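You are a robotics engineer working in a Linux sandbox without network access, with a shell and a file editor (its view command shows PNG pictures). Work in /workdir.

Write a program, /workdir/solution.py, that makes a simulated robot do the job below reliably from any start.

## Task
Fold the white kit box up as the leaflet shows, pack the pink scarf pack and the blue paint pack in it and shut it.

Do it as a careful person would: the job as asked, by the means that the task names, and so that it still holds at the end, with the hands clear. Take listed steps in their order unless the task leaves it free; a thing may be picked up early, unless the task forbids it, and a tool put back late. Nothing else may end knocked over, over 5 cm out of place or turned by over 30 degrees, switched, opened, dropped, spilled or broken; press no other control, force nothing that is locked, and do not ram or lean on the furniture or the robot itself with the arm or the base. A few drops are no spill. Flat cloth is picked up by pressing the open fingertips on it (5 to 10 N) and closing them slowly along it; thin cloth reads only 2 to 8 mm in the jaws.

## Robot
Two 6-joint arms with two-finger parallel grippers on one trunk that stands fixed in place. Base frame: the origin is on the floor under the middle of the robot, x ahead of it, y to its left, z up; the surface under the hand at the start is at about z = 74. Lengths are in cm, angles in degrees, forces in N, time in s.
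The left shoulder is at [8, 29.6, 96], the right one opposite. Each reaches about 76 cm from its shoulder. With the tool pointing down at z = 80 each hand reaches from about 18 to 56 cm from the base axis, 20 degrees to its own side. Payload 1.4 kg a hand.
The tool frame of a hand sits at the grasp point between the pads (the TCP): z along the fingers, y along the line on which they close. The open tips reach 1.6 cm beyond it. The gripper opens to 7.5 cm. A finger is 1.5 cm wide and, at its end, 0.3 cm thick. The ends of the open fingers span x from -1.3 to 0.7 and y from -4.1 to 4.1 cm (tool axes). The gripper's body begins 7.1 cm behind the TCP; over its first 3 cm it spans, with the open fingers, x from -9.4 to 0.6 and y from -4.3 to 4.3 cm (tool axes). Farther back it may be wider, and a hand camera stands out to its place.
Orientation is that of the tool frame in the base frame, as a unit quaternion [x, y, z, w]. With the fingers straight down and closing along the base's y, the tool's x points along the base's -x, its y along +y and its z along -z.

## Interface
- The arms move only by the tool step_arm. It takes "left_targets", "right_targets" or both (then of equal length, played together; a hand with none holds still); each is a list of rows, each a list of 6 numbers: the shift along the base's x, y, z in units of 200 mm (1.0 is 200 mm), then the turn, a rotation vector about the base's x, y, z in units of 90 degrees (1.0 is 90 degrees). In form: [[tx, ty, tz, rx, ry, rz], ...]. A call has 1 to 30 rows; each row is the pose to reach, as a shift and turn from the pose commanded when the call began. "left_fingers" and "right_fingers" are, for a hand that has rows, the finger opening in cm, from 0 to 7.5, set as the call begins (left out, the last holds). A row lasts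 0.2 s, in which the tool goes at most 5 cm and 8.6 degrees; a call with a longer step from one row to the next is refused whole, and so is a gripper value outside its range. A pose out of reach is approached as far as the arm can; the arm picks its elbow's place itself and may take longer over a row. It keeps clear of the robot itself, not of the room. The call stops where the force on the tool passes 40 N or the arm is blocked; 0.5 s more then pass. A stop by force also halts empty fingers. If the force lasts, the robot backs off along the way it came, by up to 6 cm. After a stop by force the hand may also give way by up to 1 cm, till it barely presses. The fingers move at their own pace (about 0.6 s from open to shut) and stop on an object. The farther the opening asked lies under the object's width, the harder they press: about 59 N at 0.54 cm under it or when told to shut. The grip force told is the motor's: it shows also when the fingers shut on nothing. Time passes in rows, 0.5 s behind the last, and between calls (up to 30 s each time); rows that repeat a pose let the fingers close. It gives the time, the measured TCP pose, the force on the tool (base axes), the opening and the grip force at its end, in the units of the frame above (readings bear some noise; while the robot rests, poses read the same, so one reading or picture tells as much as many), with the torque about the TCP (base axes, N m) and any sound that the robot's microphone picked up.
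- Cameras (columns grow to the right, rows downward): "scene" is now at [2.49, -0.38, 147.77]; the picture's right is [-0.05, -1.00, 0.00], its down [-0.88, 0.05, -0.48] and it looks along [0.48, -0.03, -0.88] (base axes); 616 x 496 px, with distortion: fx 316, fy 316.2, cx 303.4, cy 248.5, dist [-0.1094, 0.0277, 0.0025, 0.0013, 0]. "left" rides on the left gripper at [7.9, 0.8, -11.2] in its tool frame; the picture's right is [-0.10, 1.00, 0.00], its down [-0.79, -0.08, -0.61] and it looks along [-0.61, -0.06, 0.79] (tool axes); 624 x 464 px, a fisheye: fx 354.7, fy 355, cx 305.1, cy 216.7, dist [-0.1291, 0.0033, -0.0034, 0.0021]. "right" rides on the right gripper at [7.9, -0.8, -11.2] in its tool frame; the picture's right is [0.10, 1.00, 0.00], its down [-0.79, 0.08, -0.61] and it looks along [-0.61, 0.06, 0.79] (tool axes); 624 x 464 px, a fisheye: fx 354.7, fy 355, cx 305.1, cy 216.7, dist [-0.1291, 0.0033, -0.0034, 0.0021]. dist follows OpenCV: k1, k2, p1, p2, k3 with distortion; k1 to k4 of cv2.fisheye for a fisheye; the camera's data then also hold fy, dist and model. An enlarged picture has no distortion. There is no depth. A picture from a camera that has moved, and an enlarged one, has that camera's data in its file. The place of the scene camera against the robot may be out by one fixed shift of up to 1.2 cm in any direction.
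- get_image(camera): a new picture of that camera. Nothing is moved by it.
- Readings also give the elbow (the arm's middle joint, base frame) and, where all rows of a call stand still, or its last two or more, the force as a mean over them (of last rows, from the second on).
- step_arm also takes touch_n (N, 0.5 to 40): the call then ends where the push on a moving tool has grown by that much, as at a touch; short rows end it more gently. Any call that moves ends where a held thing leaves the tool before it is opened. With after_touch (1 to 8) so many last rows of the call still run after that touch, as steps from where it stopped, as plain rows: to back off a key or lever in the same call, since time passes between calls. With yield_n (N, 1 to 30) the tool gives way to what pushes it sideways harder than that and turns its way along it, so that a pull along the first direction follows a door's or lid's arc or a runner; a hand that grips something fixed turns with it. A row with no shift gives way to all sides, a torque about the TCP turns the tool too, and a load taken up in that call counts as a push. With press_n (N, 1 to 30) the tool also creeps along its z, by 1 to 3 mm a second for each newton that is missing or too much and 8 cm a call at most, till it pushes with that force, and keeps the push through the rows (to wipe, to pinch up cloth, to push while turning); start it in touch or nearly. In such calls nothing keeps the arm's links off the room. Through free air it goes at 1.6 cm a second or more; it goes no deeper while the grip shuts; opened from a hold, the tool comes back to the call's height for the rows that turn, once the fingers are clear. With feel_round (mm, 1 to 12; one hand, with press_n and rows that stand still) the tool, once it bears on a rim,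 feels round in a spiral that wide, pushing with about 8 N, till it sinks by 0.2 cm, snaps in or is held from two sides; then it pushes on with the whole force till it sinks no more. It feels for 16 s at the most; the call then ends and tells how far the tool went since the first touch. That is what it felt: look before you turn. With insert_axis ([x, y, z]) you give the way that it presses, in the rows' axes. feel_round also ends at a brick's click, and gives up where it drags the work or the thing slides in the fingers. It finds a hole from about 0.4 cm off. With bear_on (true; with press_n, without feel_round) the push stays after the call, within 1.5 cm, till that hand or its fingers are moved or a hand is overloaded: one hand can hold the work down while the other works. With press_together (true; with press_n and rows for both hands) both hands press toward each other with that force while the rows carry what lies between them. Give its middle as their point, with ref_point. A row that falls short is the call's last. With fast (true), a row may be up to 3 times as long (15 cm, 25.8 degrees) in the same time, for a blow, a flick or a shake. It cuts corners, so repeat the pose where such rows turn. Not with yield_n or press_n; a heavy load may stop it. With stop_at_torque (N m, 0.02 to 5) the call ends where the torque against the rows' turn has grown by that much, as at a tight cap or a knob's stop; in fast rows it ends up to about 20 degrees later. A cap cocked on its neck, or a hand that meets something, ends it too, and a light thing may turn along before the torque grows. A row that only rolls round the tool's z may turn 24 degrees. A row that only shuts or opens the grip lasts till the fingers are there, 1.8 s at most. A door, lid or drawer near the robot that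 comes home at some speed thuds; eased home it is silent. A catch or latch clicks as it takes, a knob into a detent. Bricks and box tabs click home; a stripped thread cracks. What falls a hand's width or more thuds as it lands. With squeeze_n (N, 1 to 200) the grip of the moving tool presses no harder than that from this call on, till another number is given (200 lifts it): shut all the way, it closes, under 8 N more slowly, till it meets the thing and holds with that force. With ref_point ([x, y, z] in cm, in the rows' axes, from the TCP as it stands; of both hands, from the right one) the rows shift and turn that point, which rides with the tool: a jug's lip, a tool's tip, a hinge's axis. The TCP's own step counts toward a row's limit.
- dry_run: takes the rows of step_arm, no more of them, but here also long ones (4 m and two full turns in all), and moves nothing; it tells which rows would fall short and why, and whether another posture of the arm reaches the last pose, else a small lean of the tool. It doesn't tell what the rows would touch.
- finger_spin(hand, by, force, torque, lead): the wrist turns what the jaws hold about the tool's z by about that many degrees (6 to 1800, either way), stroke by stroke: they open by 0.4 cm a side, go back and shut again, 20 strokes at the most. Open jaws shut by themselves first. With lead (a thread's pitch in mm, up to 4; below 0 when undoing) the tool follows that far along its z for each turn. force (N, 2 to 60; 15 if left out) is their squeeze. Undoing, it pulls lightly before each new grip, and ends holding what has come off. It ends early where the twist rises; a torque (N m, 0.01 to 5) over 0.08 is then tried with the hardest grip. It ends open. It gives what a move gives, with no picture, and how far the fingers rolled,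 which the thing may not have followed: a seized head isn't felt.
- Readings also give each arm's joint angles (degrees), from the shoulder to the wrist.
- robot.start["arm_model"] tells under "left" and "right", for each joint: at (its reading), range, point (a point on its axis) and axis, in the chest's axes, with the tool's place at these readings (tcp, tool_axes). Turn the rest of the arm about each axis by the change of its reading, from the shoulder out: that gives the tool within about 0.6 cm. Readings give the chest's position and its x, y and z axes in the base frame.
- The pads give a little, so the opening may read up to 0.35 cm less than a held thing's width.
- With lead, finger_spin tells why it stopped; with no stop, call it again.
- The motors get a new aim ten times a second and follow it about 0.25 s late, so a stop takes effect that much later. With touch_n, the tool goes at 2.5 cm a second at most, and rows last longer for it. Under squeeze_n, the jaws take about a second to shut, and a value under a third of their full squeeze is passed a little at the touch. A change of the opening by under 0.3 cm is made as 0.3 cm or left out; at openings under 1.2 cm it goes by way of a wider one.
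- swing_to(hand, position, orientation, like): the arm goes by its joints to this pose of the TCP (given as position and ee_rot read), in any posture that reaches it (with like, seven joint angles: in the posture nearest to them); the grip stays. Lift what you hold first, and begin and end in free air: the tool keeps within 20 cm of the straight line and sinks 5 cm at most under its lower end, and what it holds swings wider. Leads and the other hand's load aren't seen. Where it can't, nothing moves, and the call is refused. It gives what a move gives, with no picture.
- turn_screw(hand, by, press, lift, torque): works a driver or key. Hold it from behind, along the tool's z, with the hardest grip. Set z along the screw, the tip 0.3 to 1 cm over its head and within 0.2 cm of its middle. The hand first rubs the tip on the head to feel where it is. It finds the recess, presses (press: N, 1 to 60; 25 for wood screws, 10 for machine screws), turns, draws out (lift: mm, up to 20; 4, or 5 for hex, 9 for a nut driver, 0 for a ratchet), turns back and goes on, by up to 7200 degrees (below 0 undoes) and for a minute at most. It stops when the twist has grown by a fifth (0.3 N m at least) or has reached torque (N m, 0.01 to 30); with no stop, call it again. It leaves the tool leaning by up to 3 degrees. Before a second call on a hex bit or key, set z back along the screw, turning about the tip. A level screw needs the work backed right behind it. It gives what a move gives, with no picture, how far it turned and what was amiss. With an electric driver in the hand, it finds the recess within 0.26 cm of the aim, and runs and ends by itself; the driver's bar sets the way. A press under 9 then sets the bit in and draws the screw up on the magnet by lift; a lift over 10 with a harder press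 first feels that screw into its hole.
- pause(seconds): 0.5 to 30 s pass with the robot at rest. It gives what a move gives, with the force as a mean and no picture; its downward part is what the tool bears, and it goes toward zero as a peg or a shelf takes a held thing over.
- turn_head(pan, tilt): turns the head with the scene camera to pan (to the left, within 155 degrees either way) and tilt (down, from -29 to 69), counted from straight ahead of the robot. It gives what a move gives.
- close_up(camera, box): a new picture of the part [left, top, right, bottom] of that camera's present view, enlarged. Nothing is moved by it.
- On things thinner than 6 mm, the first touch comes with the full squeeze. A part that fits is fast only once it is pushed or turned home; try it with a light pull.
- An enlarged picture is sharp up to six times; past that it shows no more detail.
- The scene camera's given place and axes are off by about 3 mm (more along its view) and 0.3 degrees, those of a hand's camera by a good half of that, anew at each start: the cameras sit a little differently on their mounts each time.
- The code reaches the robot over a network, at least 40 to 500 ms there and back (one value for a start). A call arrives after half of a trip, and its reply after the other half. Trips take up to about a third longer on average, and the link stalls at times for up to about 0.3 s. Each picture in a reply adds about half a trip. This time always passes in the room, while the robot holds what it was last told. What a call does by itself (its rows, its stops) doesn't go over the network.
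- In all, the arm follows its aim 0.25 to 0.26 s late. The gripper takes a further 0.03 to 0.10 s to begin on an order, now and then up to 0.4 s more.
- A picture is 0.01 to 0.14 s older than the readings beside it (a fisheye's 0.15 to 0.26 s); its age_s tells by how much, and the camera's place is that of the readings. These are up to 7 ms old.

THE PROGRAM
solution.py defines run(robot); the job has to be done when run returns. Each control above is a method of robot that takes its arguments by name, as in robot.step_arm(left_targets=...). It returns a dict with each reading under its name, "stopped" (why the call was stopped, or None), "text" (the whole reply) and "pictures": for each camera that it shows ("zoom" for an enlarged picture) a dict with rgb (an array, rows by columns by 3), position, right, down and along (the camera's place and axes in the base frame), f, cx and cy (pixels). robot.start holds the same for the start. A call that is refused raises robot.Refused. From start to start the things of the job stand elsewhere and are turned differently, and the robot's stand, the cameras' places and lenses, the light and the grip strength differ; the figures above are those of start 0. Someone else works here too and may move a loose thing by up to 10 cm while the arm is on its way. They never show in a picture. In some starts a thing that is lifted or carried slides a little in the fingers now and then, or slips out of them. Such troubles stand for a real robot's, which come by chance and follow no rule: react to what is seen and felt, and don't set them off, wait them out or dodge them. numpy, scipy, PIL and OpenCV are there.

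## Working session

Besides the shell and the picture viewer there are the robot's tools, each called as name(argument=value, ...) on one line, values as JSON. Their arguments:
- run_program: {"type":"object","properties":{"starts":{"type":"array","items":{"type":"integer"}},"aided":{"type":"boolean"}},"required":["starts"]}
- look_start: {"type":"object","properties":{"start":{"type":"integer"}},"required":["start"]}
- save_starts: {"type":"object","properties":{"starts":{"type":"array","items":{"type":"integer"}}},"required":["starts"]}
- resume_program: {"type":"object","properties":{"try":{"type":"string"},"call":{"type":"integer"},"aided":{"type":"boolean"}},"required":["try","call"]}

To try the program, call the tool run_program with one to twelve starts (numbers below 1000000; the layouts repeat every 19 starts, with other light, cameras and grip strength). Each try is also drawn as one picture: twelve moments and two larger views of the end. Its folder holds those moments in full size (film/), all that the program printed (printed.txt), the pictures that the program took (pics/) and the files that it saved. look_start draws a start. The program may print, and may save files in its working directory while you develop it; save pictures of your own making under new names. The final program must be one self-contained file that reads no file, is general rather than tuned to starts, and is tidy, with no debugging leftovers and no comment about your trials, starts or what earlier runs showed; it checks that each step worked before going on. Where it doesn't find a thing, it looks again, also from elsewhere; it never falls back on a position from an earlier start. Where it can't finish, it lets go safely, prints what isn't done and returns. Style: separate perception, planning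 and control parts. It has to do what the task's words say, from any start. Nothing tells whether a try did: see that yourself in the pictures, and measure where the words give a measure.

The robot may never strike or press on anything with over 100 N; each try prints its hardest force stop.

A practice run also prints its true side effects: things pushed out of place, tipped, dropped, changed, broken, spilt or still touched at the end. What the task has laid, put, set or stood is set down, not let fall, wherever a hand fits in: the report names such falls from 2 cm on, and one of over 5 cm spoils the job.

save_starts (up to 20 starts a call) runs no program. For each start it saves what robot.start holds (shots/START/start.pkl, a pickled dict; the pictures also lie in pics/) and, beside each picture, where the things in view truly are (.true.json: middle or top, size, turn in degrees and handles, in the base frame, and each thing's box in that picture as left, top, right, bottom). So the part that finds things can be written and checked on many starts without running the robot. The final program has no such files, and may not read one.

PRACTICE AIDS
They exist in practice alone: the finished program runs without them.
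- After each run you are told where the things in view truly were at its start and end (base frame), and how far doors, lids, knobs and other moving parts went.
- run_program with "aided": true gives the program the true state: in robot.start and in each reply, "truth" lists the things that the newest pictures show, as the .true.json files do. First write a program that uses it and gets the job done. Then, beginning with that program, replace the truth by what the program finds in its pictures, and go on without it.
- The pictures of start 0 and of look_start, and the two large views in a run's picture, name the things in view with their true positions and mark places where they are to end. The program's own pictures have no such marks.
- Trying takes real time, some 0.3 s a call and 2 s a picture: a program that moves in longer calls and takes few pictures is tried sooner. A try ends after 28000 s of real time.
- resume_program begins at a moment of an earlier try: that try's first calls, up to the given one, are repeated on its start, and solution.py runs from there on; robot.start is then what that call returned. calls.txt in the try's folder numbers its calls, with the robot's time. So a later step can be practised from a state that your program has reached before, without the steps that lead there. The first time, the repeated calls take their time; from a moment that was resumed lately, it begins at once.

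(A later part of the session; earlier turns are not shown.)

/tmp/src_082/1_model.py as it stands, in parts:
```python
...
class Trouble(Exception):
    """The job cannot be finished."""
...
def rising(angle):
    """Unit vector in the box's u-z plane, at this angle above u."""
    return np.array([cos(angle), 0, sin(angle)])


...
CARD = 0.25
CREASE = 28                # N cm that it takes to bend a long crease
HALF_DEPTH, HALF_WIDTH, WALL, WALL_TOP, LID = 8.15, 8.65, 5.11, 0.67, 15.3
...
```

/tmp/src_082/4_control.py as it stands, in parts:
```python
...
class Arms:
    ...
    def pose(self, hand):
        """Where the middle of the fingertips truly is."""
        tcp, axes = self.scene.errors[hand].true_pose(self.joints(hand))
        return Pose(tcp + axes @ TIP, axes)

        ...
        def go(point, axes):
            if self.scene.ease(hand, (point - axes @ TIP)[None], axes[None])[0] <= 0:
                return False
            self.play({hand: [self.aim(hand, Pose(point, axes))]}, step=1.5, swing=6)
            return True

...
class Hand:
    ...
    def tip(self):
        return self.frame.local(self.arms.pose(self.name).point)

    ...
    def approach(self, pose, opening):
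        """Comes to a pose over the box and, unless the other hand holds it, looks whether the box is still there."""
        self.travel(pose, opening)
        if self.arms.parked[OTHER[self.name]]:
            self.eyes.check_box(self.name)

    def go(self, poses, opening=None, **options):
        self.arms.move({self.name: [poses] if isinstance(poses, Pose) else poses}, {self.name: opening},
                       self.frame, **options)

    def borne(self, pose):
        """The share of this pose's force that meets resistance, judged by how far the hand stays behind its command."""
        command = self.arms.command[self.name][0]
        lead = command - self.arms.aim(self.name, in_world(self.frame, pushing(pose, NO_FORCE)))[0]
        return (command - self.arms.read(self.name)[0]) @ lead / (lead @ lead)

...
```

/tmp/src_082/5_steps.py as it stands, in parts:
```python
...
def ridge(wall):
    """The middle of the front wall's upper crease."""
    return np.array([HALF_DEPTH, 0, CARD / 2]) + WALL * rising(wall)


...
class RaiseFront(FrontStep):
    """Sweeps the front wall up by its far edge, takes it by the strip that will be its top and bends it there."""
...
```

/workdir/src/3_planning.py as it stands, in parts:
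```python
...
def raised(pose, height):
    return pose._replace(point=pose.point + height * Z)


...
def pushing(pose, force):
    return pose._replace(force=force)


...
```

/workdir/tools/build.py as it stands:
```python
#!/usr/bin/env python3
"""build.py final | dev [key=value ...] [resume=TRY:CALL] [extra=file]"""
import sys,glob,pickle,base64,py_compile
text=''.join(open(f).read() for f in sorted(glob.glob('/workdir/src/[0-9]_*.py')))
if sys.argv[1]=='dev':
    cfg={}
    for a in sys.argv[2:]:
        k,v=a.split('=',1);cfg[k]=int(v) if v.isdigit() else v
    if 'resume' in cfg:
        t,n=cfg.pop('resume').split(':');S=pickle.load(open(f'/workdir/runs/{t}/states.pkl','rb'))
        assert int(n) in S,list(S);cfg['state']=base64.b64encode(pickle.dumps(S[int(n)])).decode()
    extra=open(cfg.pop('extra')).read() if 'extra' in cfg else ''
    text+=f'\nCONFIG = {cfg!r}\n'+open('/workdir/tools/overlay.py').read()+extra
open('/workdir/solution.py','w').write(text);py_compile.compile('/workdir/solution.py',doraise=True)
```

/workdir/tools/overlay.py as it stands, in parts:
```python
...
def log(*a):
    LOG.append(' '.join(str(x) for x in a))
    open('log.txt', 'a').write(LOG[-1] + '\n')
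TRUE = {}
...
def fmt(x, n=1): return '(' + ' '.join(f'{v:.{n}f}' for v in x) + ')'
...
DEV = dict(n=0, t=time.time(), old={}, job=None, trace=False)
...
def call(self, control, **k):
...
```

```bash
cd /workdir; python3 tools/lg.py 079 | head -4; python3 tools/lg.py 079 t 336 | head -24; python3 tools/lg.py 078 t 336 | head -14;  python3 tools/lg.py 083_start0 t 447 | head -11; ls runs/083_start1/film; grep -c . runs/083_start1/calls.txt; sed -n '357,360p' runs/083_start1/calls.txt
```

```text
== 079_start16
=> @(40 6 61) RS=87 RFE=88 RBE=88 LS=88 LFE=88 LBE=89
336 raise front wall L e14 c0 f1 p0 | hold (-4 -2) e30 c12 !! the left fingers read 0.00 cm => WT=6/-1
366 raise front wall L e15 c6 f1 p0 | hold (-4 -2) e30 c12 !! the left fingers read 0.00 cm => FW=-1/6 WT=12/-1
[336] 1s > raise the front wall left e14 c0 flip=1 pitch=0 at=(13.3 1.8) | hold (-4 -2) e30 c12
 [338] r (-4.1 -2.1 8.6)w0.00 F (-6 0 1) box (0.2 0.1 0.2) -0 LBE=89 LFE=88 LS=88 RBE=88 RFE=88 RS=87
 [340] r (-3.9 -2.1 0.5)w0.00 F (1 1 2) box (0.2 0.1 0.2) -0 
 [341] r (-4.6 -1.7 -0.1)w0.00 F (0 -1 12) box (0.0 0.2 0.1) -0 
 [342] l (16.4 1.9 4.3)(19.4 1.9 4.0) F (-3 10 1) box (0.0 0.2 0.1) -0 
 [343] l (16.6 1.8 1.4)(19.6 1.8 1.2) F (2 -4 -0) box (0.0 0.2 0.1) -0 
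 [344] l (16.5 1.8 0.4)(19.6 1.8 0.2) F (-0 1 0) box (0.0 0.2 0.1) -0 
 [345] l (16.5 1.8 0.0)(19.5 1.8 -0.3) F (1 -6 4) box (0.0 0.2 0.1) -0 
 [346] l (15.0 1.8 0.2)(18.1 1.8 -0.2) F (7 -1 3) box (0.0 0.2 0.1) -0 
 [347] l (13.6 1.9 6.9)(16.3 1.8 5.5) F (5 -1 -0) box (-0.0 0.3 0.1) 1 FW=21 IW=11 WT=12
 [348] l (16.5 1.9 4.0)(19.6 1.9 3.8) F (3 -6 -0) box (-0.0 0.3 0.1) 1 FW=3 IW=-1 WT=-1
 [349] l (16.6 1.8 1.4)(19.6 1.8 1.1) F (1 -1 1) box (-0.0 0.3 0.1) 1 
 [350] l (16.6 1.7 0.4)(19.6 1.7 0.1) F (1 -2 1) box (-0.0 0.3 0.1) 1 
 [351] l (16.5 1.7 0.0)(19.5 1.7 -0.3) F (2 -1 3) box (-0.0 0.3 0.1) 1 FW=0
 [352] l (14.9 1.7 0.2)(18.0 1.7 -0.2) F (6 -2 3) box (-0.0 0.3 0.1) 1 
 [353] l (13.5 1.8 6.9)(16.2 1.8 5.6) F (1 7 -1) box (-0.1 0.2 0.1) 1 FW=22 IW=10 WT=12
 [354] l (2.4 2.0 5.7)(5.4 1.9 5.4) F (0 -3 -0) box (-0.1 0.2 0.1) 1 FW=4 IW=-1 WT=-1
 [355] l (2.7 1.9 5.7)(5.8 1.9 5.4) F (-0 0 -0) box (-0.1 0.2 0.1) 1 
 [356] l (5.6 2.0 5.4)w0.00 F (-0 2 -1) box (-0.1 0.2 0.1) 1 
 PRINT raise the front wall: the left fingers read 0.00 cm; looking again
 [357] l (5.4 2.0 5.4)w0.00 F (-1 0 0) box (-0.1 0.2 0.1) 1 
 [358] l (5.2 2.1 6.6)w0.00 F (1 -9 -2) box (-0.1 0.2 0.1) 1 
 [359] l (5.3 2.3 11.2)w0.00 F (0 -1 -2) box (-0.1 0.2 0.1) 1 
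 [360] l (22.6 25.1 22.4)w0.00 F (2 -2 1) box (-0.1 0.2 0.1) 1 
[336] 1s > raise the front wall left e14 c0 flip=1 pitch=0 at=(13.3 1.8) | hold (-4 -2) e30 c12
 [338] r (-3.9 -2.2 8.7)w0.00 F (4 -1 0) box (0.2 0.1 0.2) -0 LBE=89 LFE=88 LS=88 RBE=88 RFE=88 RS=87
 [340] r (-3.9 -2.1 0.5)w0.00 F (1 1 2) box (0.2 0.1 0.2) -0 
 [341] r (-4.6 -1.8 -0.1)w0.00 F (0 0 12) box (0.0 0.2 0.1) -0 
 [342] l (16.5 1.9 5.4)(19.5 1.9 5.1) F (-2 8 1) box (0.0 0.2 0.1) -0 
 [343] l (16.5 1.8 1.4)(19.5 1.8 1.1) F (-0 2 1) box (0.0 0.2 0.1) -0 
 [344] l (16.6 1.8 0.5)(19.6 1.8 0.2) F (-0 -0 1) box (0.0 0.2 0.1) -0 
 [345] l (16.5 1.8 0.0)(19.5 1.8 -0.3) F (1 -2 2) box (0.0 0.2 0.1) -0 
 [346] l (15.0 1.9 0.2)(18.1 1.9 -0.2) F (7 -1 2) box (0.0 0.2 0.1) -0 
 [347] l (14.0 1.9 6.3)(16.7 1.9 4.9) F (-1 8 0) box (0.0 0.2 0.1) 1 FW=18 IW=11 WT=12
 PRINT borne 0.7059353276384506
 [348] l (2.4 2.0 5.9)(5.4 2.0 5.6) F (0 3 0) box (0.0 0.2 0.1) 1 FW=3 IW=-1 WT=-1
 [349] l (2.8 2.0 5.7)(5.8 1.9 5.5) F (1 2 0) box (0.0 0.2 0.1) 1 
 [350] l (5.5 1.9 5.5)w0.00 F (-1 1 -0) box (0.0 0.2 0.1) 1 
[447] 477s > raise the front wall left e20 c12 flip=1 pitch=15 at=(13.3 1.8) | hold (-2 -2) e30 c6
 [448] r (-2.0 -1.9 8.4)w0.00 F (-2 1 -1) box (0.3 -0.2 0.1) 0 
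 [450] r (-1.9 -2.1 0.3)w0.00 F (1 -0 3) box (0.3 -0.2 0.1) 0 
 [451] r (-2.2 -1.9 -0.0)w0.00 F (-2 1 12) box (0.3 -0.2 0.1) 0 
 [452] l (16.8 1.7 4.6)(19.8 1.7 4.4) F (0 1 1) box (0.3 -0.2 0.1) 0 
 [453] l (16.7 1.7 1.6)(19.7 1.7 1.4) F (1 3 3) box (0.3 -0.2 0.1) 0 
 [454] l (16.8 1.7 0.5)(19.8 1.7 0.3) F (0 0 0) box (0.3 -0.2 0.1) 0 
 [455] l (16.8 2.0 0.3)(19.8 2.0 0.0) F (-0 0 3) box (0.3 -0.2 0.1) 0 
 [456] l (15.3 2.1 0.4)(18.3 2.1 0.1) F (6 -1 2) box (0.3 -0.2 0.1) 0 
 [457] l (11.8 2.8 8.3)(14.4 2.8 6.7) F (1 1 -1) box (0.2 -0.1 0.1) 0 
 [458] l (17.1 1.8 7.3)(19.8 1.8 5.9) F (1 -2 0) box (0.2 -0.1 0.1) 0 
00_0s.png
01_45s.png
02_86s.png
03_146s.png
04_204s.png
05_335s.png
06_464s.png
07_673s.png
08_789s.png
09_973s.png
10_1138s.png
11_1334s.png
774
357 670.7 s step_arm
358 672.9 s step_arm
359 675.1 s step_arm
360 676.0 s step_arm
```

```bash
cd /workdir; cat > /tmp/x.py <<'E'

def _work(self, hand, way, box):
    straddle = way.straddle; DEV['trace'] = False
    def sweep(wall, lean0, force, gap=0.):
        lean, radius = np.interp(wall, (0, 25, 68, 90), (lean0, -27, -27, 0)), WALL + straddle.length
        point = ridge(0) - WALL * X + radius * rising(wall) + CARD / 2 * rising(wall - 90) + gap * X
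        f = (np.interp(wall, (0, 15), (0, CREASE)) / radius * rising(wall + 90) - np.interp(wall, (12, 38, 60), (force, 5, 0)) * rising(wall))
        return self.pose(straddle, point, lean, f * (force > 0), -self.OPENING)
    hand.approach(raised(sweep(0, -5, 0, .9), 4), 3)
    for lean, dn, inw in ((-11, 3, 7), (-8, 3, 7), (-15, 3, 7), (-11, 6, 10), (-20, 6, 10), (-5, 6, 10), (-11, 3, 11), (-15, 5, 12), (-11, 3, 7)):
        flat = sweep(0, 2, 0, -1.)
        hand.go([raised(flat, 3), raised(flat, .6)], step=2.5); hand.go(pushing(raised(flat, .25), -4 * Z), step=1); hand.go(raised(flat, 1.5))
        beside = sweep(0, lean, 0, .9)
        hand.go([raised(beside, 1)], step=2.5); hand.go(beside, step=.5, wait=1)
        hand.go(pushing(beside, -(dn + 1) * Z), step=1); a = hand.tip(); f0 = TRUE['front wall']['now']
        hand.go(pushing(sweep(0, lean, 0), -inw * X - dn * Z), step=.7, wait=1); b = hand.tip(); f1 = TRUE['front wall']['now']
        hand.go([sweep(wall, lean, inw) for wall in np.linspace(0, 38, 5)[1:]], step=1.5, wait=1)
        log('   EXP', lean, dn, inw, fmt(a, 2), fmt(b, 2), f0, f1, [TRUE[n]['now'] for n in ('front wall', 'wall top', 'inner wall')], round(hand.borne(sweep(38, lean, inw)), 2))
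        hand.go(sweep(32, lean, 0, 2.5), step=3)
    raise Trouble('x')
RaiseFront.work = _work
E
python3 tools/build.py dev resume=083_start1:349 tail=1500 extra=/tmp/x.py; sed -n '347,351p' runs/083_start1/calls.txt
```

```text
347 655.6 s step_arm
348 657.4 s step_arm
349 657.4 s close_up
350 661.7 s step_arm
351 661.7 s close_up
```

resume_program(try="083_start1", call=349, aided=true)

```text
start 1: the program ran to its end; ended at 791 s after 96 calls; force stops 0; side effects: none; picture: runs/084_start1/film.png
truly, at the start (base frame, cm): white kit box middle [34.0, -1.7, 74.1], turned 152.0 degrees; pink scarf pack middle [58.5, 13.2, 75.0], turned 55.0 degrees; white kit box inside top [34.0, -1.9, 74.3], turned 152.0 degrees; blue paint pack middle [66.4, -2.8, 74.9], turned -13.0 degrees; white kit box back wall middle [29.0, -11.2, 74.1], turned to -0.0 degrees (shut 90.0, open 0.0); white kit box left back ear middle [38.9, -16.4, 74.1], turned to 0.0 degrees (shut 90.0, open 0.0); white kit box lid middle [24.1, -20.1, 74.1], turned to 0.0 degrees (shut 90.0, open 0.0); white kit box left lid wing middle [32.9, -25.2, 74.1], turned to 0.0 degrees (shut 90.0, open 0.0); white kit box right back ear middle [19.1, -5.8, 74.1], turned to 0.0 degrees (shut 90.0, open 0.0); white kit box left side middle [43.9, -7.0, 74.1], turned to 0.0 degrees (shut 90.0, open 0.0); white kit box right lid wing middle [15.0, -15.6, 74.1], turned to 0.0 degrees (shut 90.0, open 0.0); kit box leaflet middle [51.0, -28.3, 87.3], turned -131.0 degrees; white kit box right side middle [24.2, 3.6, 74.1], turned to 0.0 degrees (shut 90.0, open 0.0); white kit box lid flap middle [19.5, -28.7, 74.1], turned to 0.0 degrees (shut 90.0, open 0.0); white kit box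 front wall middle [39.1, 7.7, 74.1], turned to -0.0 degrees (shut 90.0, open 0.0); white kit box left front ear middle [49.0, 2.5, 74.1], turned to -0.0 degrees (shut 90.0, open 0.0)
truly, at the end (base frame, cm): white kit box middle [35.7, 3.5, 74.1], turned 160.0 degrees; pink scarf pack middle [58.5, 13.2, 75.0], turned 55.0 degrees; white kit box inside top [35.6, 3.4, 74.3], turned 160.0 degrees; blue paint pack middle [66.4, -2.8, 74.9], turned -13.0 degrees; white kit box lid flap middle [25.1, -25.3, 74.2], turned to 0.2 degrees (shut 90.0, open 0.0); kit box leaflet middle [51.0, -28.3, 87.3], turned -131.0 degrees; white kit box left lid wing middle [37.9, -19.9, 74.2], turned to 0.3 degrees (shut 90.0, open 0.0); white kit box lid middle [28.5, -16.1, 74.2], turned to -0.1 degrees (shut 90.0, open 0.0); white kit box inner wall middle [41.3, 19.0, 74.2], turned to 0.6 degrees (shut 90.0, open 0.0); white kit box right front ear middle [32.9, 13.0, 76.8], turned to 88.2 degrees (shut 90.0, open 0.0); white kit box wall top middle [40.3, 16.3, 74.2], turned to 0.5 degrees (shut 90.0, open 0.0); white kit box right lid wing middle [18.8, -12.9, 74.2], turned to 0.6 degrees (shut 90.0, open 0.0); white kit box front wall middle [39.3, 13.6, 74.1], turned to -0.0 degrees (shut 90.0, open 0.0); white kit box right side middle [27.4, 6.6, 76.7], turned to 87.2 degrees (shut 90.0, open 0.0); white kit box left back ear middle [38.7, -6.1, 77.0], turned to 85.9 degrees (shut 90.0, open 0.0); white kit box back wall middle [32.0, -6.5, 74.2], turned to 0.1 degrees (shut 90.0, open 0.0)
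truly, parts that move: white kit box back wall turns from 90 (shut) to 0 (open) degrees: -0 at the start, -3.3 to 1.7 on the way, 0.1 at the end; white kit box left back ear turns from 90 (shut) to 0 (open) degrees: 0 at the start, -26.6 to 145.6 on the way, 85.9 at the end; white kit box lid turns from 90 (shut) to 0 (open) degrees: 0 at the start, -0.3 to 2.6 on the way, -0.1 at the end; white kit box left lid wing turns from 90 (shut) to 0 (open) degrees: 0 at the start, 0 to 0.3 on the way, 0.3 at the end; white kit box right back ear turns from 90 (shut) to 0 (open) degrees: 0 at the start, -27.6 to 149.4 on the way, 88.3 at the end; white kit box left side turns from 90 (shut) to 0 (open) degrees: 0 at the start, 0 to 145.8 on the way, 83.4 at the end; white kit box right lid wing turns from 90 (shut) to 0 (open) degrees: 0 at the start, 0 to 0.9 on the way, 0.6 at the end; white kit box right side turns from 90 (shut) to 0 (open) degrees: 0 at the start, 0 to 146.1 on the way, 87.2 at the end
[350] 215s prepared: at (35.9 3.8 67.4) err (-0.3 -0.6 0.4) WT=3/1 L=3/0 RS=88/87 RFE=89/88 RBE=90/89 LS=85/83 LFE=88/88 LBE=87/86
   leaflet (43.2 -22.2 -42.0) ([51.0, -28.3, 87.3], -131.0)
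   pink scarf pack (58.1 12.6 53.1) ([58.5, 13.2, 75.0], 55.0)
   blue paint pack (66.1 -3.4 167.7) ([66.4, -2.8, 74.9], -13.0)
[350] 216s > raise the front wall left e13 c0 flip=1 pitch=0 at=(13.3 1.8) | hold (-2 -2) e30 c8
   EXP -11 3 7 (18.14 1.87 0.10) (16.72 1.97 0.25) 0.0 0.0 [0.4, -0.0, 0.1] 0.02
   EXP -8 3 7 (18.05 1.89 0.00) (16.69 1.94 0.15) 0.0 0.0 [0.4, -0.5, -0.4] 0.02
   EXP -15 3 7 (18.12 1.87 0.21) (16.72 1.92 0.39) 0.0 0.0 [0.4, -0.0, 0.1] 0.05
   EXP -11 6 10 (18.12 1.84 0.09) (16.55 1.87 0.25) 0.0 0.0 [0.4, -0.1, 0.1] 0.0
   EXP -20 6 10 (18.24 1.83 0.33) (16.17 1.80 0.54) -0.0 0.0 [0.0, 0.0, 0.3] -0.06
   EXP -5 6 10 (18.01 1.95 -0.11) (16.00 1.92 0.06) 0.0 0.0 [0.4, -0.1, 0.1] 0.02
   EXP -11 3 11 (18.08 1.91 0.11) (15.96 1.95 0.31) 0.0 0.0 [0.8, -0.9, -0.6] 0.05
   EXP -15 5 12 (18.11 1.86 0.25) (15.92 2.00 0.42) 0.0 0.0 [0.3, 0.2, 0.3] 0.05
   EXP -11 3 7 (18.03 1.88 0.11) (15.83 1.99 0.28) -0.0 0.0 [-0.0, 0.5, 0.6] -0.07
   PRINT Stopped: x. Not done: raise the front wall, roll the front wall over, press the front wall's tabs home, pack the pink scarf pack, pack the blue paint pack, lift the flap, fold the flap up, li
```

```bash
cd /workdir; grep -E "EXP|STOP|PRINT|>" runs/084_start1/log.txt | cut -c1-150
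```

```text
[350] 216s > raise the front wall left e13 c0 flip=1 pitch=0 at=(13.3 1.8) | hold (-2 -2) e30 c8
   EXP -11 3 7 (18.14 1.87 0.10) (16.72 1.97 0.25) 0.0 0.0 [0.4, -0.0, 0.1] 0.02
   EXP -8 3 7 (18.05 1.89 0.00) (16.69 1.94 0.15) 0.0 0.0 [0.4, -0.5, -0.4] 0.02
   EXP -15 3 7 (18.12 1.87 0.21) (16.72 1.92 0.39) 0.0 0.0 [0.4, -0.0, 0.1] 0.05
   EXP -11 6 10 (18.12 1.84 0.09) (16.55 1.87 0.25) 0.0 0.0 [0.4, -0.1, 0.1] 0.0
   EXP -20 6 10 (18.24 1.83 0.33) (16.17 1.80 0.54) -0.0 0.0 [0.0, 0.0, 0.3] -0.06
   EXP -5 6 10 (18.01 1.95 -0.11) (16.00 1.92 0.06) 0.0 0.0 [0.4, -0.1, 0.1] 0.02
   EXP -11 3 11 (18.08 1.91 0.11) (15.96 1.95 0.31) 0.0 0.0 [0.8, -0.9, -0.6] 0.05
   EXP -15 5 12 (18.11 1.86 0.25) (15.92 2.00 0.42) 0.0 0.0 [0.3, 0.2, 0.3] 0.05
   EXP -11 3 7 (18.03 1.88 0.11) (15.83 1.99 0.28) -0.0 0.0 [-0.0, 0.5, 0.6] -0.07
   PRINT Stopped: x. Not done: raise the front wall, roll the front wall over, press the front wall's tabs home, pack the pink scarf pack, pack the bl
```

```bash
cd /workdir; cat > /tmp/x.py <<'E'

def _work(self, hand, way, box):
    straddle = way.straddle; ims = []
    def sweep(wall, lean, force, gap=0., dn=0):
        radius = WALL + straddle.length
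        point = ridge(0) - WALL * X + radius * rising(wall) + CARD / 2 * rising(wall - 90) + gap * X
        f = (np.interp(wall, (0, 15), (0, CREASE)) / radius * rising(wall + 90) - force * rising(wall))
        return self.pose(straddle, point, lean, f * (force > 0) - dn * Z, -self.OPENING)
    hand.approach(raised(sweep(0, -5, 0, .9), 4), 3)
    for lean in (-5, 2):
        beside = sweep(0, lean, 0, .9)
        hand.go([raised(beside, 1)], step=2.5); hand.go(beside, step=.5, wait=1)
        hand.go(pushing(beside, -4 * Z), step=1)
        hand.go(sweep(0, lean, 7, 0, 3), step=.7, wait=1)
        for wall, dn in ((0, 1), (0, 0), (1, 0), (2, 0), (4, 0), (7, 0), (12, 0)):
            hand.go(sweep(wall, lean, 7, 0, dn), step=.4)
            if wall in (0, 2, 7): ims.append(hand.arms.call('close_up', camera=hand.name, box=[210, 150, 420, 306])['pictures']['zoom']['rgb'])
            log('   EXP', lean, wall, [TRUE[n]['now'] for n in ('front wall', 'wall top', 'inner wall')])
        hand.go(sweep(12, lean, 0, 2.5), step=3)
    cv2.imwrite('exp.png', np.vstack([np.hstack(ims[:4]), np.hstack(ims[4:])])[::2, ::2, ::-1])
    raise Trouble('x')
RaiseFront.work = _work
E
python3 tools/build.py dev resume=083_start1:349 tail=10 extra=/tmp/x.py
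```

```text
(no output)
```

resume_program(try="083_start1", call=349, aided=true)

```text
start 1: the program ran to its end; ended at 709 s after 47 calls; force stops 0; side effects: none; picture: runs/085_start1/film.png
truly, at the start (base frame, cm): white kit box middle [34.0, -1.7, 74.1], turned 152.0 degrees; pink scarf pack middle [58.5, 13.2, 75.0], turned 55.0 degrees; white kit box inside top [34.0, -1.9, 74.3], turned 152.0 degrees; blue paint pack middle [66.4, -2.8, 74.9], turned -13.0 degrees; white kit box back wall middle [29.0, -11.2, 74.1], turned to -0.0 degrees (shut 90.0, open 0.0); white kit box left back ear middle [38.9, -16.4, 74.1], turned to 0.0 degrees (shut 90.0, open 0.0); white kit box lid middle [24.1, -20.1, 74.1], turned to 0.0 degrees (shut 90.0, open 0.0); white kit box left lid wing middle [32.9, -25.2, 74.1], turned to 0.0 degrees (shut 90.0, open 0.0); white kit box right back ear middle [19.1, -5.8, 74.1], turned to 0.0 degrees (shut 90.0, open 0.0); white kit box left side middle [43.9, -7.0, 74.1], turned to 0.0 degrees (shut 90.0, open 0.0); white kit box right lid wing middle [15.0, -15.6, 74.1], turned to 0.0 degrees (shut 90.0, open 0.0); kit box leaflet middle [51.0, -28.3, 87.3], turned -131.0 degrees; white kit box right side middle [24.2, 3.6, 74.1], turned to 0.0 degrees (shut 90.0, open 0.0); white kit box lid flap middle [19.5, -28.7, 74.1], turned to 0.0 degrees (shut 90.0, open 0.0); white kit box front wall middle [39.1, 7.7, 74.1], turned to -0.0 degrees (shut 90.0, open 0.0); white kit box left front ear middle [49.0, 2.5, 74.1], turned to -0.0 degrees (shut 90.0, open 0.0)
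truly, at the end (base frame, cm): white kit box middle [36.2, 4.3, 74.1], turned 158.0 degrees; pink scarf pack middle [58.5, 13.2, 75.0], turned 55.0 degrees; white kit box inside top [36.1, 4.2, 74.3], turned 158.0 degrees; blue paint pack middle [66.4, -2.8, 74.9], turned -13.0 degrees; white kit box lid flap middle [24.4, -24.0, 74.2], turned to 0.2 degrees (shut 90.0, open 0.0); kit box leaflet middle [51.0, -28.3, 87.3], turned -131.0 degrees; white kit box left lid wing middle [37.4, -19.2, 74.2], turned to 0.3 degrees (shut 90.0, open 0.0); white kit box lid middle [28.2, -15.0, 74.2], turned to -0.0 degrees (shut 90.0, open 0.0); white kit box right front ear middle [33.8, 13.9, 76.8], turned to 88.3 degrees (shut 90.0, open 0.0); white kit box inner wall middle [42.5, 19.5, 74.1], turned to 0.1 degrees (shut 90.0, open 0.0); white kit box wall top middle [41.4, 16.9, 74.2], turned to -0.1 degrees (shut 90.0, open 0.0); white kit box front wall middle [40.3, 14.2, 74.2], turned to 0.0 degrees (shut 90.0, open 0.0); white kit box right lid wing middle [18.6, -11.4, 74.2], turned to 0.6 degrees (shut 90.0, open 0.0); white kit box right side middle [28.1, 7.7, 76.7], turned to 87.3 degrees (shut 90.0, open 0.0); white kit box left back ear middle [38.8, -5.4, 77.0], turned to 86.1 degrees (shut 90.0, open 0.0); white kit box left front ear middle [44.8, 9.4, 77.0], turned to 87.4 degrees (shut 90.0, open 0.0)
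truly, parts that move: white kit box back wall turns from 90 (shut) to 0 (open) degrees: -0 at the start, -0.6 to 0.1 on the way, 0 at the end; white kit box left back ear turns from 90 (shut) to 0 (open) degrees: 0 at the start, 0 to 86.2 on the way, 86.1 at the end; white kit box lid turns from 90 (shut) to 0 (open) degrees: 0 at the start, -0.1 to 0.4 on the way, -0 at the end; white kit box left lid wing turns from 90 (shut) to 0 (open) degrees: 0 at the start, 0 to 0.3 on the way, 0.3 at the end; white kit box right back ear turns from 90 (shut) to 0 (open) degrees: 0 at the start, 0 to 88.6 on the way, 88.6 at the end; white kit box left side turns from 90 (shut) to 0 (open) degrees: 0 at the start, 0 to 83.4 on the way, 83.4 at the end; white kit box right lid wing turns from 90 (shut) to 0 (open) degrees: 0 at the start, 0 to 0.7 on the way, 0.6 at the end; white kit box right side turns from 90 (shut) to 0 (open) degrees: 0 at the start, 0 to 87.4 on the way, 87.3 at the end
lap up, li
```

```bash
cd /workdir; grep -E "EXP|STOP|PRINT|\] l" runs/085_start1/log.txt | cut -c1-120 | head -38
```

```text
      [355] l (16.5 2.1 4.4)(19.5 2.1 4.1) F (-0 7 2) box (0.7 -0.0 0.1) -0 
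      [356] l (16.6 1.9 1.6)(19.6 1.9 1.3) F (-0 -0 0) box (0.7 -0.0 0.1) -0 
      [357] l (16.5 1.9 0.5)(19.6 1.9 0.3) F (1 0 1) box (0.7 -0.0 0.1) -0 
      [358] l (16.5 1.9 0.1)(19.5 1.9 -0.2) F (-1 1 3) box (0.7 -0.0 0.1) -0 
      [359] l (15.2 2.0 0.2)(18.2 2.0 -0.2) F (6 4 3) box (0.7 -0.0 0.1) -0 
      [360] l (15.2 2.0 0.2)(18.2 2.0 -0.1) F (6 1 1) box (0.7 -0.0 0.1) -0 
   EXP -5 0 [0.0, -0.0, -0.0]
      [362] l (15.2 2.0 0.3)(18.2 2.0 -0.0) F (8 1 -1) box (0.7 -0.0 0.1) -0 
   EXP -5 0 [0.2, -0.0, -0.0]
      [364] l (15.2 2.0 0.3)(18.2 2.0 -0.0) F (7 0 -0) box (0.7 -0.0 0.1) -0 
   EXP -5 1 [0.3, -0.0, -0.0]
      [365] l (15.2 2.0 0.5)(18.2 2.0 0.1) F (6 1 -2) box (0.7 -0.0 0.1) -0 
   EXP -5 2 [1.0, -0.0, -0.0]
      [367] l (15.2 2.0 0.8)(18.2 2.0 0.4) F (7 0 -1) box (0.7 -0.0 0.1) -0 FW=2
   EXP -5 4 [2.4, 0.7, 0.4]
      [368] l (15.1 2.0 1.4)(18.1 2.0 1.1) F (8 0 -2) box (0.6 -0.1 0.1) -0 FW=4 IW=2 WT=2
   EXP -5 7 [4.0, 2.5, 2.1]
      [370] l (14.9 2.0 2.6)(17.9 2.0 2.2) F (8 -3 -2) box (0.6 -0.1 0.1) 1 FW=7 IW=6 WT=6
   EXP -5 12 [6.6, 6.1, 5.5]
      [371] l (17.9 1.9 2.7)(20.9 1.9 2.4) F (-2 6 1) box (0.6 -0.1 0.1) 1 FW=0 IW=0 WT=0
      [372] l (16.6 1.8 1.1)(19.6 1.8 1.2) F (-0 0 2) box (0.6 -0.1 0.1) 1 
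      [373] l (16.5 1.8 0.2)(19.5 1.8 0.2) F (-1 0 2) box (0.6 -0.1 0.1) 1 
      [374] l (16.4 1.8 0.1)(19.3 1.8 0.2) F (2 -6 4) box (0.6 -0.1 0.1) 1 
      [375] l (13.6 1.9 0.2)(16.7 1.8 0.1) F (3 4 6) box (0.6 -0.1 0.1) 1 
      [376] l (13.5 1.9 0.3)(16.5 1.9 0.1) F (2 0 3) box (0.6 -0.1 0.1) 1 
   EXP 2 0 [0.0, -0.1, 0.1]
      [378] l (13.1 1.9 0.3)(16.1 1.9 0.1) F (1 -2 1) box (0.6 -0.1 0.1) 1 
   EXP 2 0 [0.0, -0.1, 0.1]
      [380] l (12.9 2.0 0.3)(15.9 1.9 0.1) F (2 -1 1) box (0.6 -0.1 0.1) 1 
   EXP 2 1 [0.0, -0.1, 0.1]
      [381] l (12.5 2.1 0.4)(15.5 2.1 0.2) F (0 -2 0) box (0.6 -0.1 0.1) 1 
   EXP 2 2 [0.0, -0.1, 0.1]
      [383] l (12.3 2.5 0.5)(15.3 2.5 0.3) F (2 3 -1) box (0.6 -0.1 0.1) 1 
   EXP 2 4 [0.0, -0.1, 0.1]
      [384] l (12.3 2.5 1.2)(15.3 2.5 0.9) F (1 0 -1) box (0.6 -0.1 0.1) 1 
   EXP 2 7 [0.0, -0.1, 0.1]
      [386] l (12.0 2.6 2.1)(15.0 2.6 1.9) F (0 -0 -2) box (0.6 -0.1 0.1) 1 
   EXP 2 12 [0.0, -0.1, 0.1]
```

View /workdir/runs/085_start1/exp.png

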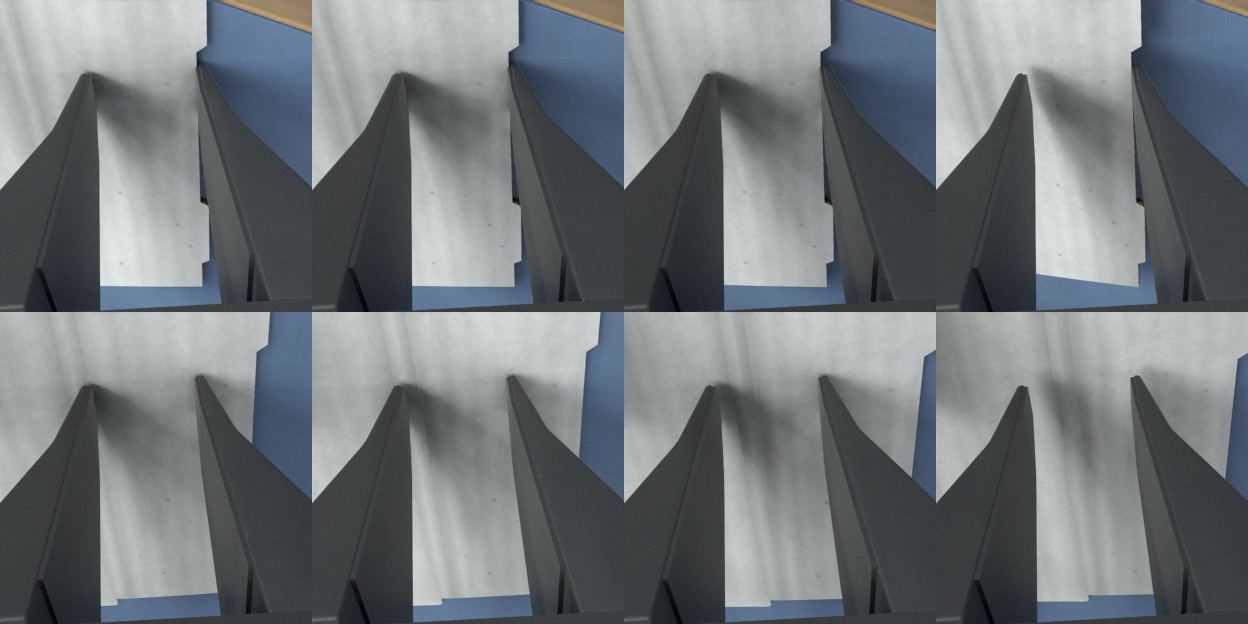

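```bash
cd /workdir; cat > /tmp/x.py <<'E'

def _work(self, hand, way, box):
    straddle = way.straddle; DEV['trace'] = False
    def sweep(wall, lean, force, gap=0., dn=0):
        radius = WALL + straddle.length
        point = ridge(0) - WALL * X + radius * rising(wall) + CARD / 2 * rising(wall - 90) + gap * X
        f = (np.interp(wall, (0, 15), (0, CREASE)) / radius * rising(wall + 90) - force * rising(wall))
        return self.pose(straddle, point, lean, f * (force > 0) - dn * Z, -self.OPENING)
    hand.approach(raised(sweep(0, -5, 0, .9), 4), 3)
    for lean, end, force, step in ((-6, -6, 7, .4), (-6, -6, 7, 1.5), (-6, 10, 7, 1.), (-6, -27, 7, .4), (-6, -6, 9, 1), (-9, -9, 7, 1)):
        flat = sweep(0, 2, 0, -1.)
        hand.go([raised(flat, 5), raised(flat, .6)], step=2.5); hand.go(pushing(raised(flat, .25), -4 * Z), step=1); hand.go(raised(flat, 1.5))
        beside = sweep(0, lean, 0, .9)
        hand.go([raised(beside, 1)], step=2.5); hand.go(beside, step=.5, wait=1)
        hand.go(pushing(beside, -4 * Z), step=1)
        hand.go(sweep(0, lean, force, 0, 3), step=.7, wait=1); out = [TRUE['front wall']['now']]
        for wall in (10, 18, 25, 32, 40):
            hand.go(sweep(wall, np.interp(wall, (0, 25), (lean, end)), force), step=step)
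            out.append(fmt([TRUE[n]['now'] for n in ('front wall', 'wall top', 'inner wall')], 0))
        hand.go(sweep(34, end, 0, 3.5), step=3)
        log('   EXP', lean, end, force, step, *out, [TRUE[n]['now'] for n in ('front wall', 'wall top', 'inner wall')])
    raise Trouble('x')
RaiseFront.work = _work
E
python3 tools/build.py dev resume=083_start1:349 tail=10 extra=/tmp/x.py
```

```text
(no output)
```

resume_program(try="083_start1", call=349, aided=true)

```text
start 1: the program ran to its end; ended at 774 s after 93 calls; force stops 0; side effects: none; picture: runs/086_start1/film.png
truly, at the start (base frame, cm): white kit box middle [34.0, -1.7, 74.1], turned 152.0 degrees; pink scarf pack middle [58.5, 13.2, 75.0], turned 55.0 degrees; white kit box inside top [34.0, -1.9, 74.3], turned 152.0 degrees; blue paint pack middle [66.4, -2.8, 74.9], turned -13.0 degrees; white kit box back wall middle [29.0, -11.2, 74.1], turned to -0.0 degrees (shut 90.0, open 0.0); white kit box left back ear middle [38.9, -16.4, 74.1], turned to 0.0 degrees (shut 90.0, open 0.0); white kit box lid middle [24.1, -20.1, 74.1], turned to 0.0 degrees (shut 90.0, open 0.0); white kit box left lid wing middle [32.9, -25.2, 74.1], turned to 0.0 degrees (shut 90.0, open 0.0); white kit box right back ear middle [19.1, -5.8, 74.1], turned to 0.0 degrees (shut 90.0, open 0.0); white kit box left side middle [43.9, -7.0, 74.1], turned to 0.0 degrees (shut 90.0, open 0.0); white kit box right lid wing middle [15.0, -15.6, 74.1], turned to 0.0 degrees (shut 90.0, open 0.0); kit box leaflet middle [51.0, -28.3, 87.3], turned -131.0 degrees; white kit box right side middle [24.2, 3.6, 74.1], turned to 0.0 degrees (shut 90.0, open 0.0); white kit box lid flap middle [19.5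, -28.7, 74.1], turned to 0.0 degrees (shut 90.0, open 0.0); white kit box front wall middle [39.1, 7.7, 74.1], turned to -0.0 degrees (shut 90.0, open 0.0); white kit box left front ear middle [49.0, 2.5, 74.1], turned to -0.0 degrees (shut 90.0, open 0.0)
truly, at the end (base frame, cm): white kit box middle [36.0, 4.1, 74.1], turned 158.0 degrees; pink scarf pack middle [58.5, 13.2, 75.0], turned 55.0 degrees; white kit box inside top [36.0, 3.9, 74.3], turned 158.0 degrees; blue paint pack middle [66.4, -2.8, 74.9], turned -13.0 degrees; white kit box lid flap middle [24.6, -24.4, 74.2], turned to 0.2 degrees (shut 90.0, open 0.0); kit box leaflet middle [51.0, -28.3, 87.3], turned -131.0 degrees; white kit box left lid wing middle [37.5, -19.4, 74.2], turned to 0.3 degrees (shut 90.0, open 0.0); white kit box lid middle [28.2, -15.3, 74.2], turned to -0.1 degrees (shut 90.0, open 0.0); white kit box right front ear middle [33.5, 13.6, 76.8], turned to 88.3 degrees (shut 90.0, open 0.0); white kit box inner wall middle [42.2, 19.4, 74.2], turned to -0.1 degrees (shut 90.0, open 0.0); white kit box wall top middle [41.1, 16.7, 74.2], turned to -0.2 degrees (shut 90.0, open 0.0); white kit box right lid wing middle [18.7, -11.8, 74.2], turned to 0.6 degrees (shut 90.0, open 0.0); white kit box front wall middle [40.0, 14.0, 74.2], turned to 0.1 degrees (shut 90.0, open 0.0); white kit box right side middle [27.9, 7.4, 76.7], turned to 87.3 degrees (shut 90.0, open 0.0); white kit box left back ear middle [38.7, -5.6, 77.0], turned to 86.1 degrees (shut 90.0, open 0.0); white kit box back wall middle [32.0, -5.9, 74.2], turned to 0.0 degrees (shut 90.0, open 0.0)
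truly, parts that move: white kit box back wall turns from 90 (shut) to 0 (open) degrees: -0 at the start, -0.6 to 0.1 on the way, 0 at the end; white kit box left back ear turns from 90 (shut) to 0 (open) degrees: 0 at the start, 0 to 86.2 on the way, 86.1 at the end; white kit box lid turns from 90 (shut) to 0 (open) degrees: 0 at the start, -0.1 to 0.4 on the way, -0.1 at the end; white kit box left lid wing turns from 90 (shut) to 0 (open) degrees: 0 at the start, 0 to 0.3 on the way, 0.3 at the end; white kit box right back ear turns from 90 (shut) to 0 (open) degrees: 0 at the start, 0 to 88.6 on the way, 88.5 at the end; white kit box left side turns from 90 (shut) to 0 (open) degrees: 0 at the start, 0 to 83.4 on the way, 83.4 at the end; white kit box right lid wing turns from 90 (shut) to 0 (open) degrees: 0 at the start, 0 to 0.7 on the way, 0.6 at the end; white kit box right side turns from 90 (shut) to 0 (open) degrees: 0 at the start, 0 to 87.4 on the way, 87.3 at the end
lap up, li
```

```bash
cd /workdir; grep -E "EXP|STOP|PRINT" runs/086_start1/log.txt | cut -c1-140 | head -38
```

```text
   EXP -6 -6 7 0.4 0.0 (6 5 4) (10 9 8) (1 -1 -1) (1 -1 -1) (1 -1 -1) [0.7, -0.7, -0.8]
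   EXP -6 -6 7 1.5 0.0 (6 5 4) (9 10 9) (1 -1 -1) (1 -1 -1) (1 -1 -1) [0.8, -0.7, -0.7]
   EXP -6 10 7 1.0 0.0 (6 4 4) (10 9 8) (13 13 12) (1 -0 0) (1 -0 0) [0.8, -0.0, 0.1]
   EXP -6 -27 7 0.4 0.0 (6 5 4) (11 10 9) (0 -0 -0) (0 -0 -0) (0 -0 -0) [0.4, -0.5, -0.4]
   EXP -6 -6 9 1 0.0 (5 5 4) (8 10 9) (1 -0 -0) (1 -0 -0) (1 -0 -0) [0.6, -0.2, -0.1]
   EXP -9 -9 7 1 0.0 (6 4 4) (9 9 8) (0 -0 -0) (0 -0 -0) (0 -0 -0) [0.1, -0.2, -0.1]
   PRINT Stopped: x. Not done: raise the front wall, roll the front wall over, press the front wall's tabs home, pack the pink scarf pack, p
```

```bash
cd /workdir; for n in 129 141 153; do python3 tools/lg.py 083_start0 t $n | sed -n '5,9p' | cut -c1-110; echo; done;  python3 tools/lg.py 083_start0 t 71 | sed -n '4,8p' | cut -c1-110; python3 tools/lg.py 083_start1 t 69 | sed -n '4,8p' | cut -c1-110
```

```text
 [134] r (-0.0 -14.3 -0.3)(-0.0 -7.1 -0.2) F (3 -2 17) box (0.4 0.0 0.1) 0 
 [135] r (-0.1 -13.7 -0.4)(-0.1 -7.2 -0.1) F (-0 -2 16) box (0.3 -0.1 0.1) 0 
 [136] r (0.0 -8.3 0.7)(0.1 -7.4 -0.1) F (-3 -1 13) box (0.4 -0.1 0.1) 0 LS=5
 [137] r (-0.1 -7.5 0.3)w0.00 F (-3 -1 2) box (0.4 -0.2 0.1) 0 
 [138] r (-0.4 -12.4 6.0)(-0.5 -7.6 0.4) F (-3 -1 1) box (0.4 -0.2 0.1) 0 

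 [146] r (0.1 -14.4 -0.3)(0.0 -7.0 -0.1) F (-0 -1 15) box (0.4 0.0 0.1) 0 
 [147] r (-0.0 -13.6 -0.4)(0.0 -7.3 -0.2) F (-0 -1 16) box (0.4 0.0 0.1) 0 
 [148] r (0.0 -9.5 2.0)(0.1 -7.4 -0.1) F (-4 -1 16) box (0.4 -0.1 0.1) 0 LS=8
 [149] r (0.1 -8.2 0.6)w0.32 F (6 2 -2) box (0.4 -0.1 0.1) 0 
 [150] r (0.0 -12.5 5.9)(-0.0 -7.6 0.4) F (-3 -1 1) box (0.4 -0.1 0.1) 0 

 [158] r (0.1 -14.5 -0.3)(0.1 -7.1 -0.2) F (2 -2 17) box (0.4 -0.0 0.1) 1 
 [159] r (0.1 -13.4 -0.3)(0.1 -8.3 -0.2) F (-1 -1 17) box (0.4 0.1 0.1) 1 LS=11
 [160] r (0.2 -11.4 3.3)(0.3 -8.2 -0.1) F (-0 -1 16) box (0.4 0.1 0.1) 1 LS=60
 [161] r (0.1 -11.3 3.8)(0.1 -8.8 1.0) F (-2 -2 4) box (0.3 0.2 0.1) 1 LS=62
 [162] r (-0.2 -13.3 6.2)(-0.3 -8.5 0.6) F (1 0 -0) box (0.4 0.3 0.1) 1 LS=30

 [75] r (-0.0 7.0 0.2)(0.0 14.5 0.2) F (-1 1 1) box (0.4 -0.1 0.1) 0 
 [76] r (-0.0 6.8 -0.2)(-0.0 14.3 -0.5) F (2 1 16) box (0.4 -0.1 0.1) 0 
 [77] r (-0.0 7.1 -0.2)(-0.0 13.7 -0.5) F (0 1 16) box (0.4 0.1 0.1) 0 
 [78] r (-0.0 6.9 -0.1)(-0.1 10.5 3.5) F (-0 1 17) box (0.4 0.2 0.1) 0 RS=3
 [79] r (-0.2 7.5 0.4)(-0.2 9.3 2.3) F (4 -1 0) box (0.4 0.2 0.1) 0 
 [73] r (0.1 -14.5 0.3)(0.1 -7.0 0.3) F (-1 -0 1) box (0.7 0.0 0.1) 0 
 [74] r (0.1 -14.3 -0.5)(0.1 -6.8 -0.2) F (2 -2 16) box (0.7 0.0 0.1) 0 
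 [75] r (0.1 -13.7 -0.5)(0.1 -7.0 -0.2) F (1 -0 17) box (0.7 -0.2 0.1) 0 
 [76] r (0.0 -9.9 3.1)(0.0 -6.9 -0.1) F (1 0 18) box (0.7 -0.2 0.1) 0 LS=6
 [77] r (-0.2 -9.1 2.6)(-0.1 -7.0 0.4) F (1 -1 3) box (0.7 -0.2 0.1) 0 
```

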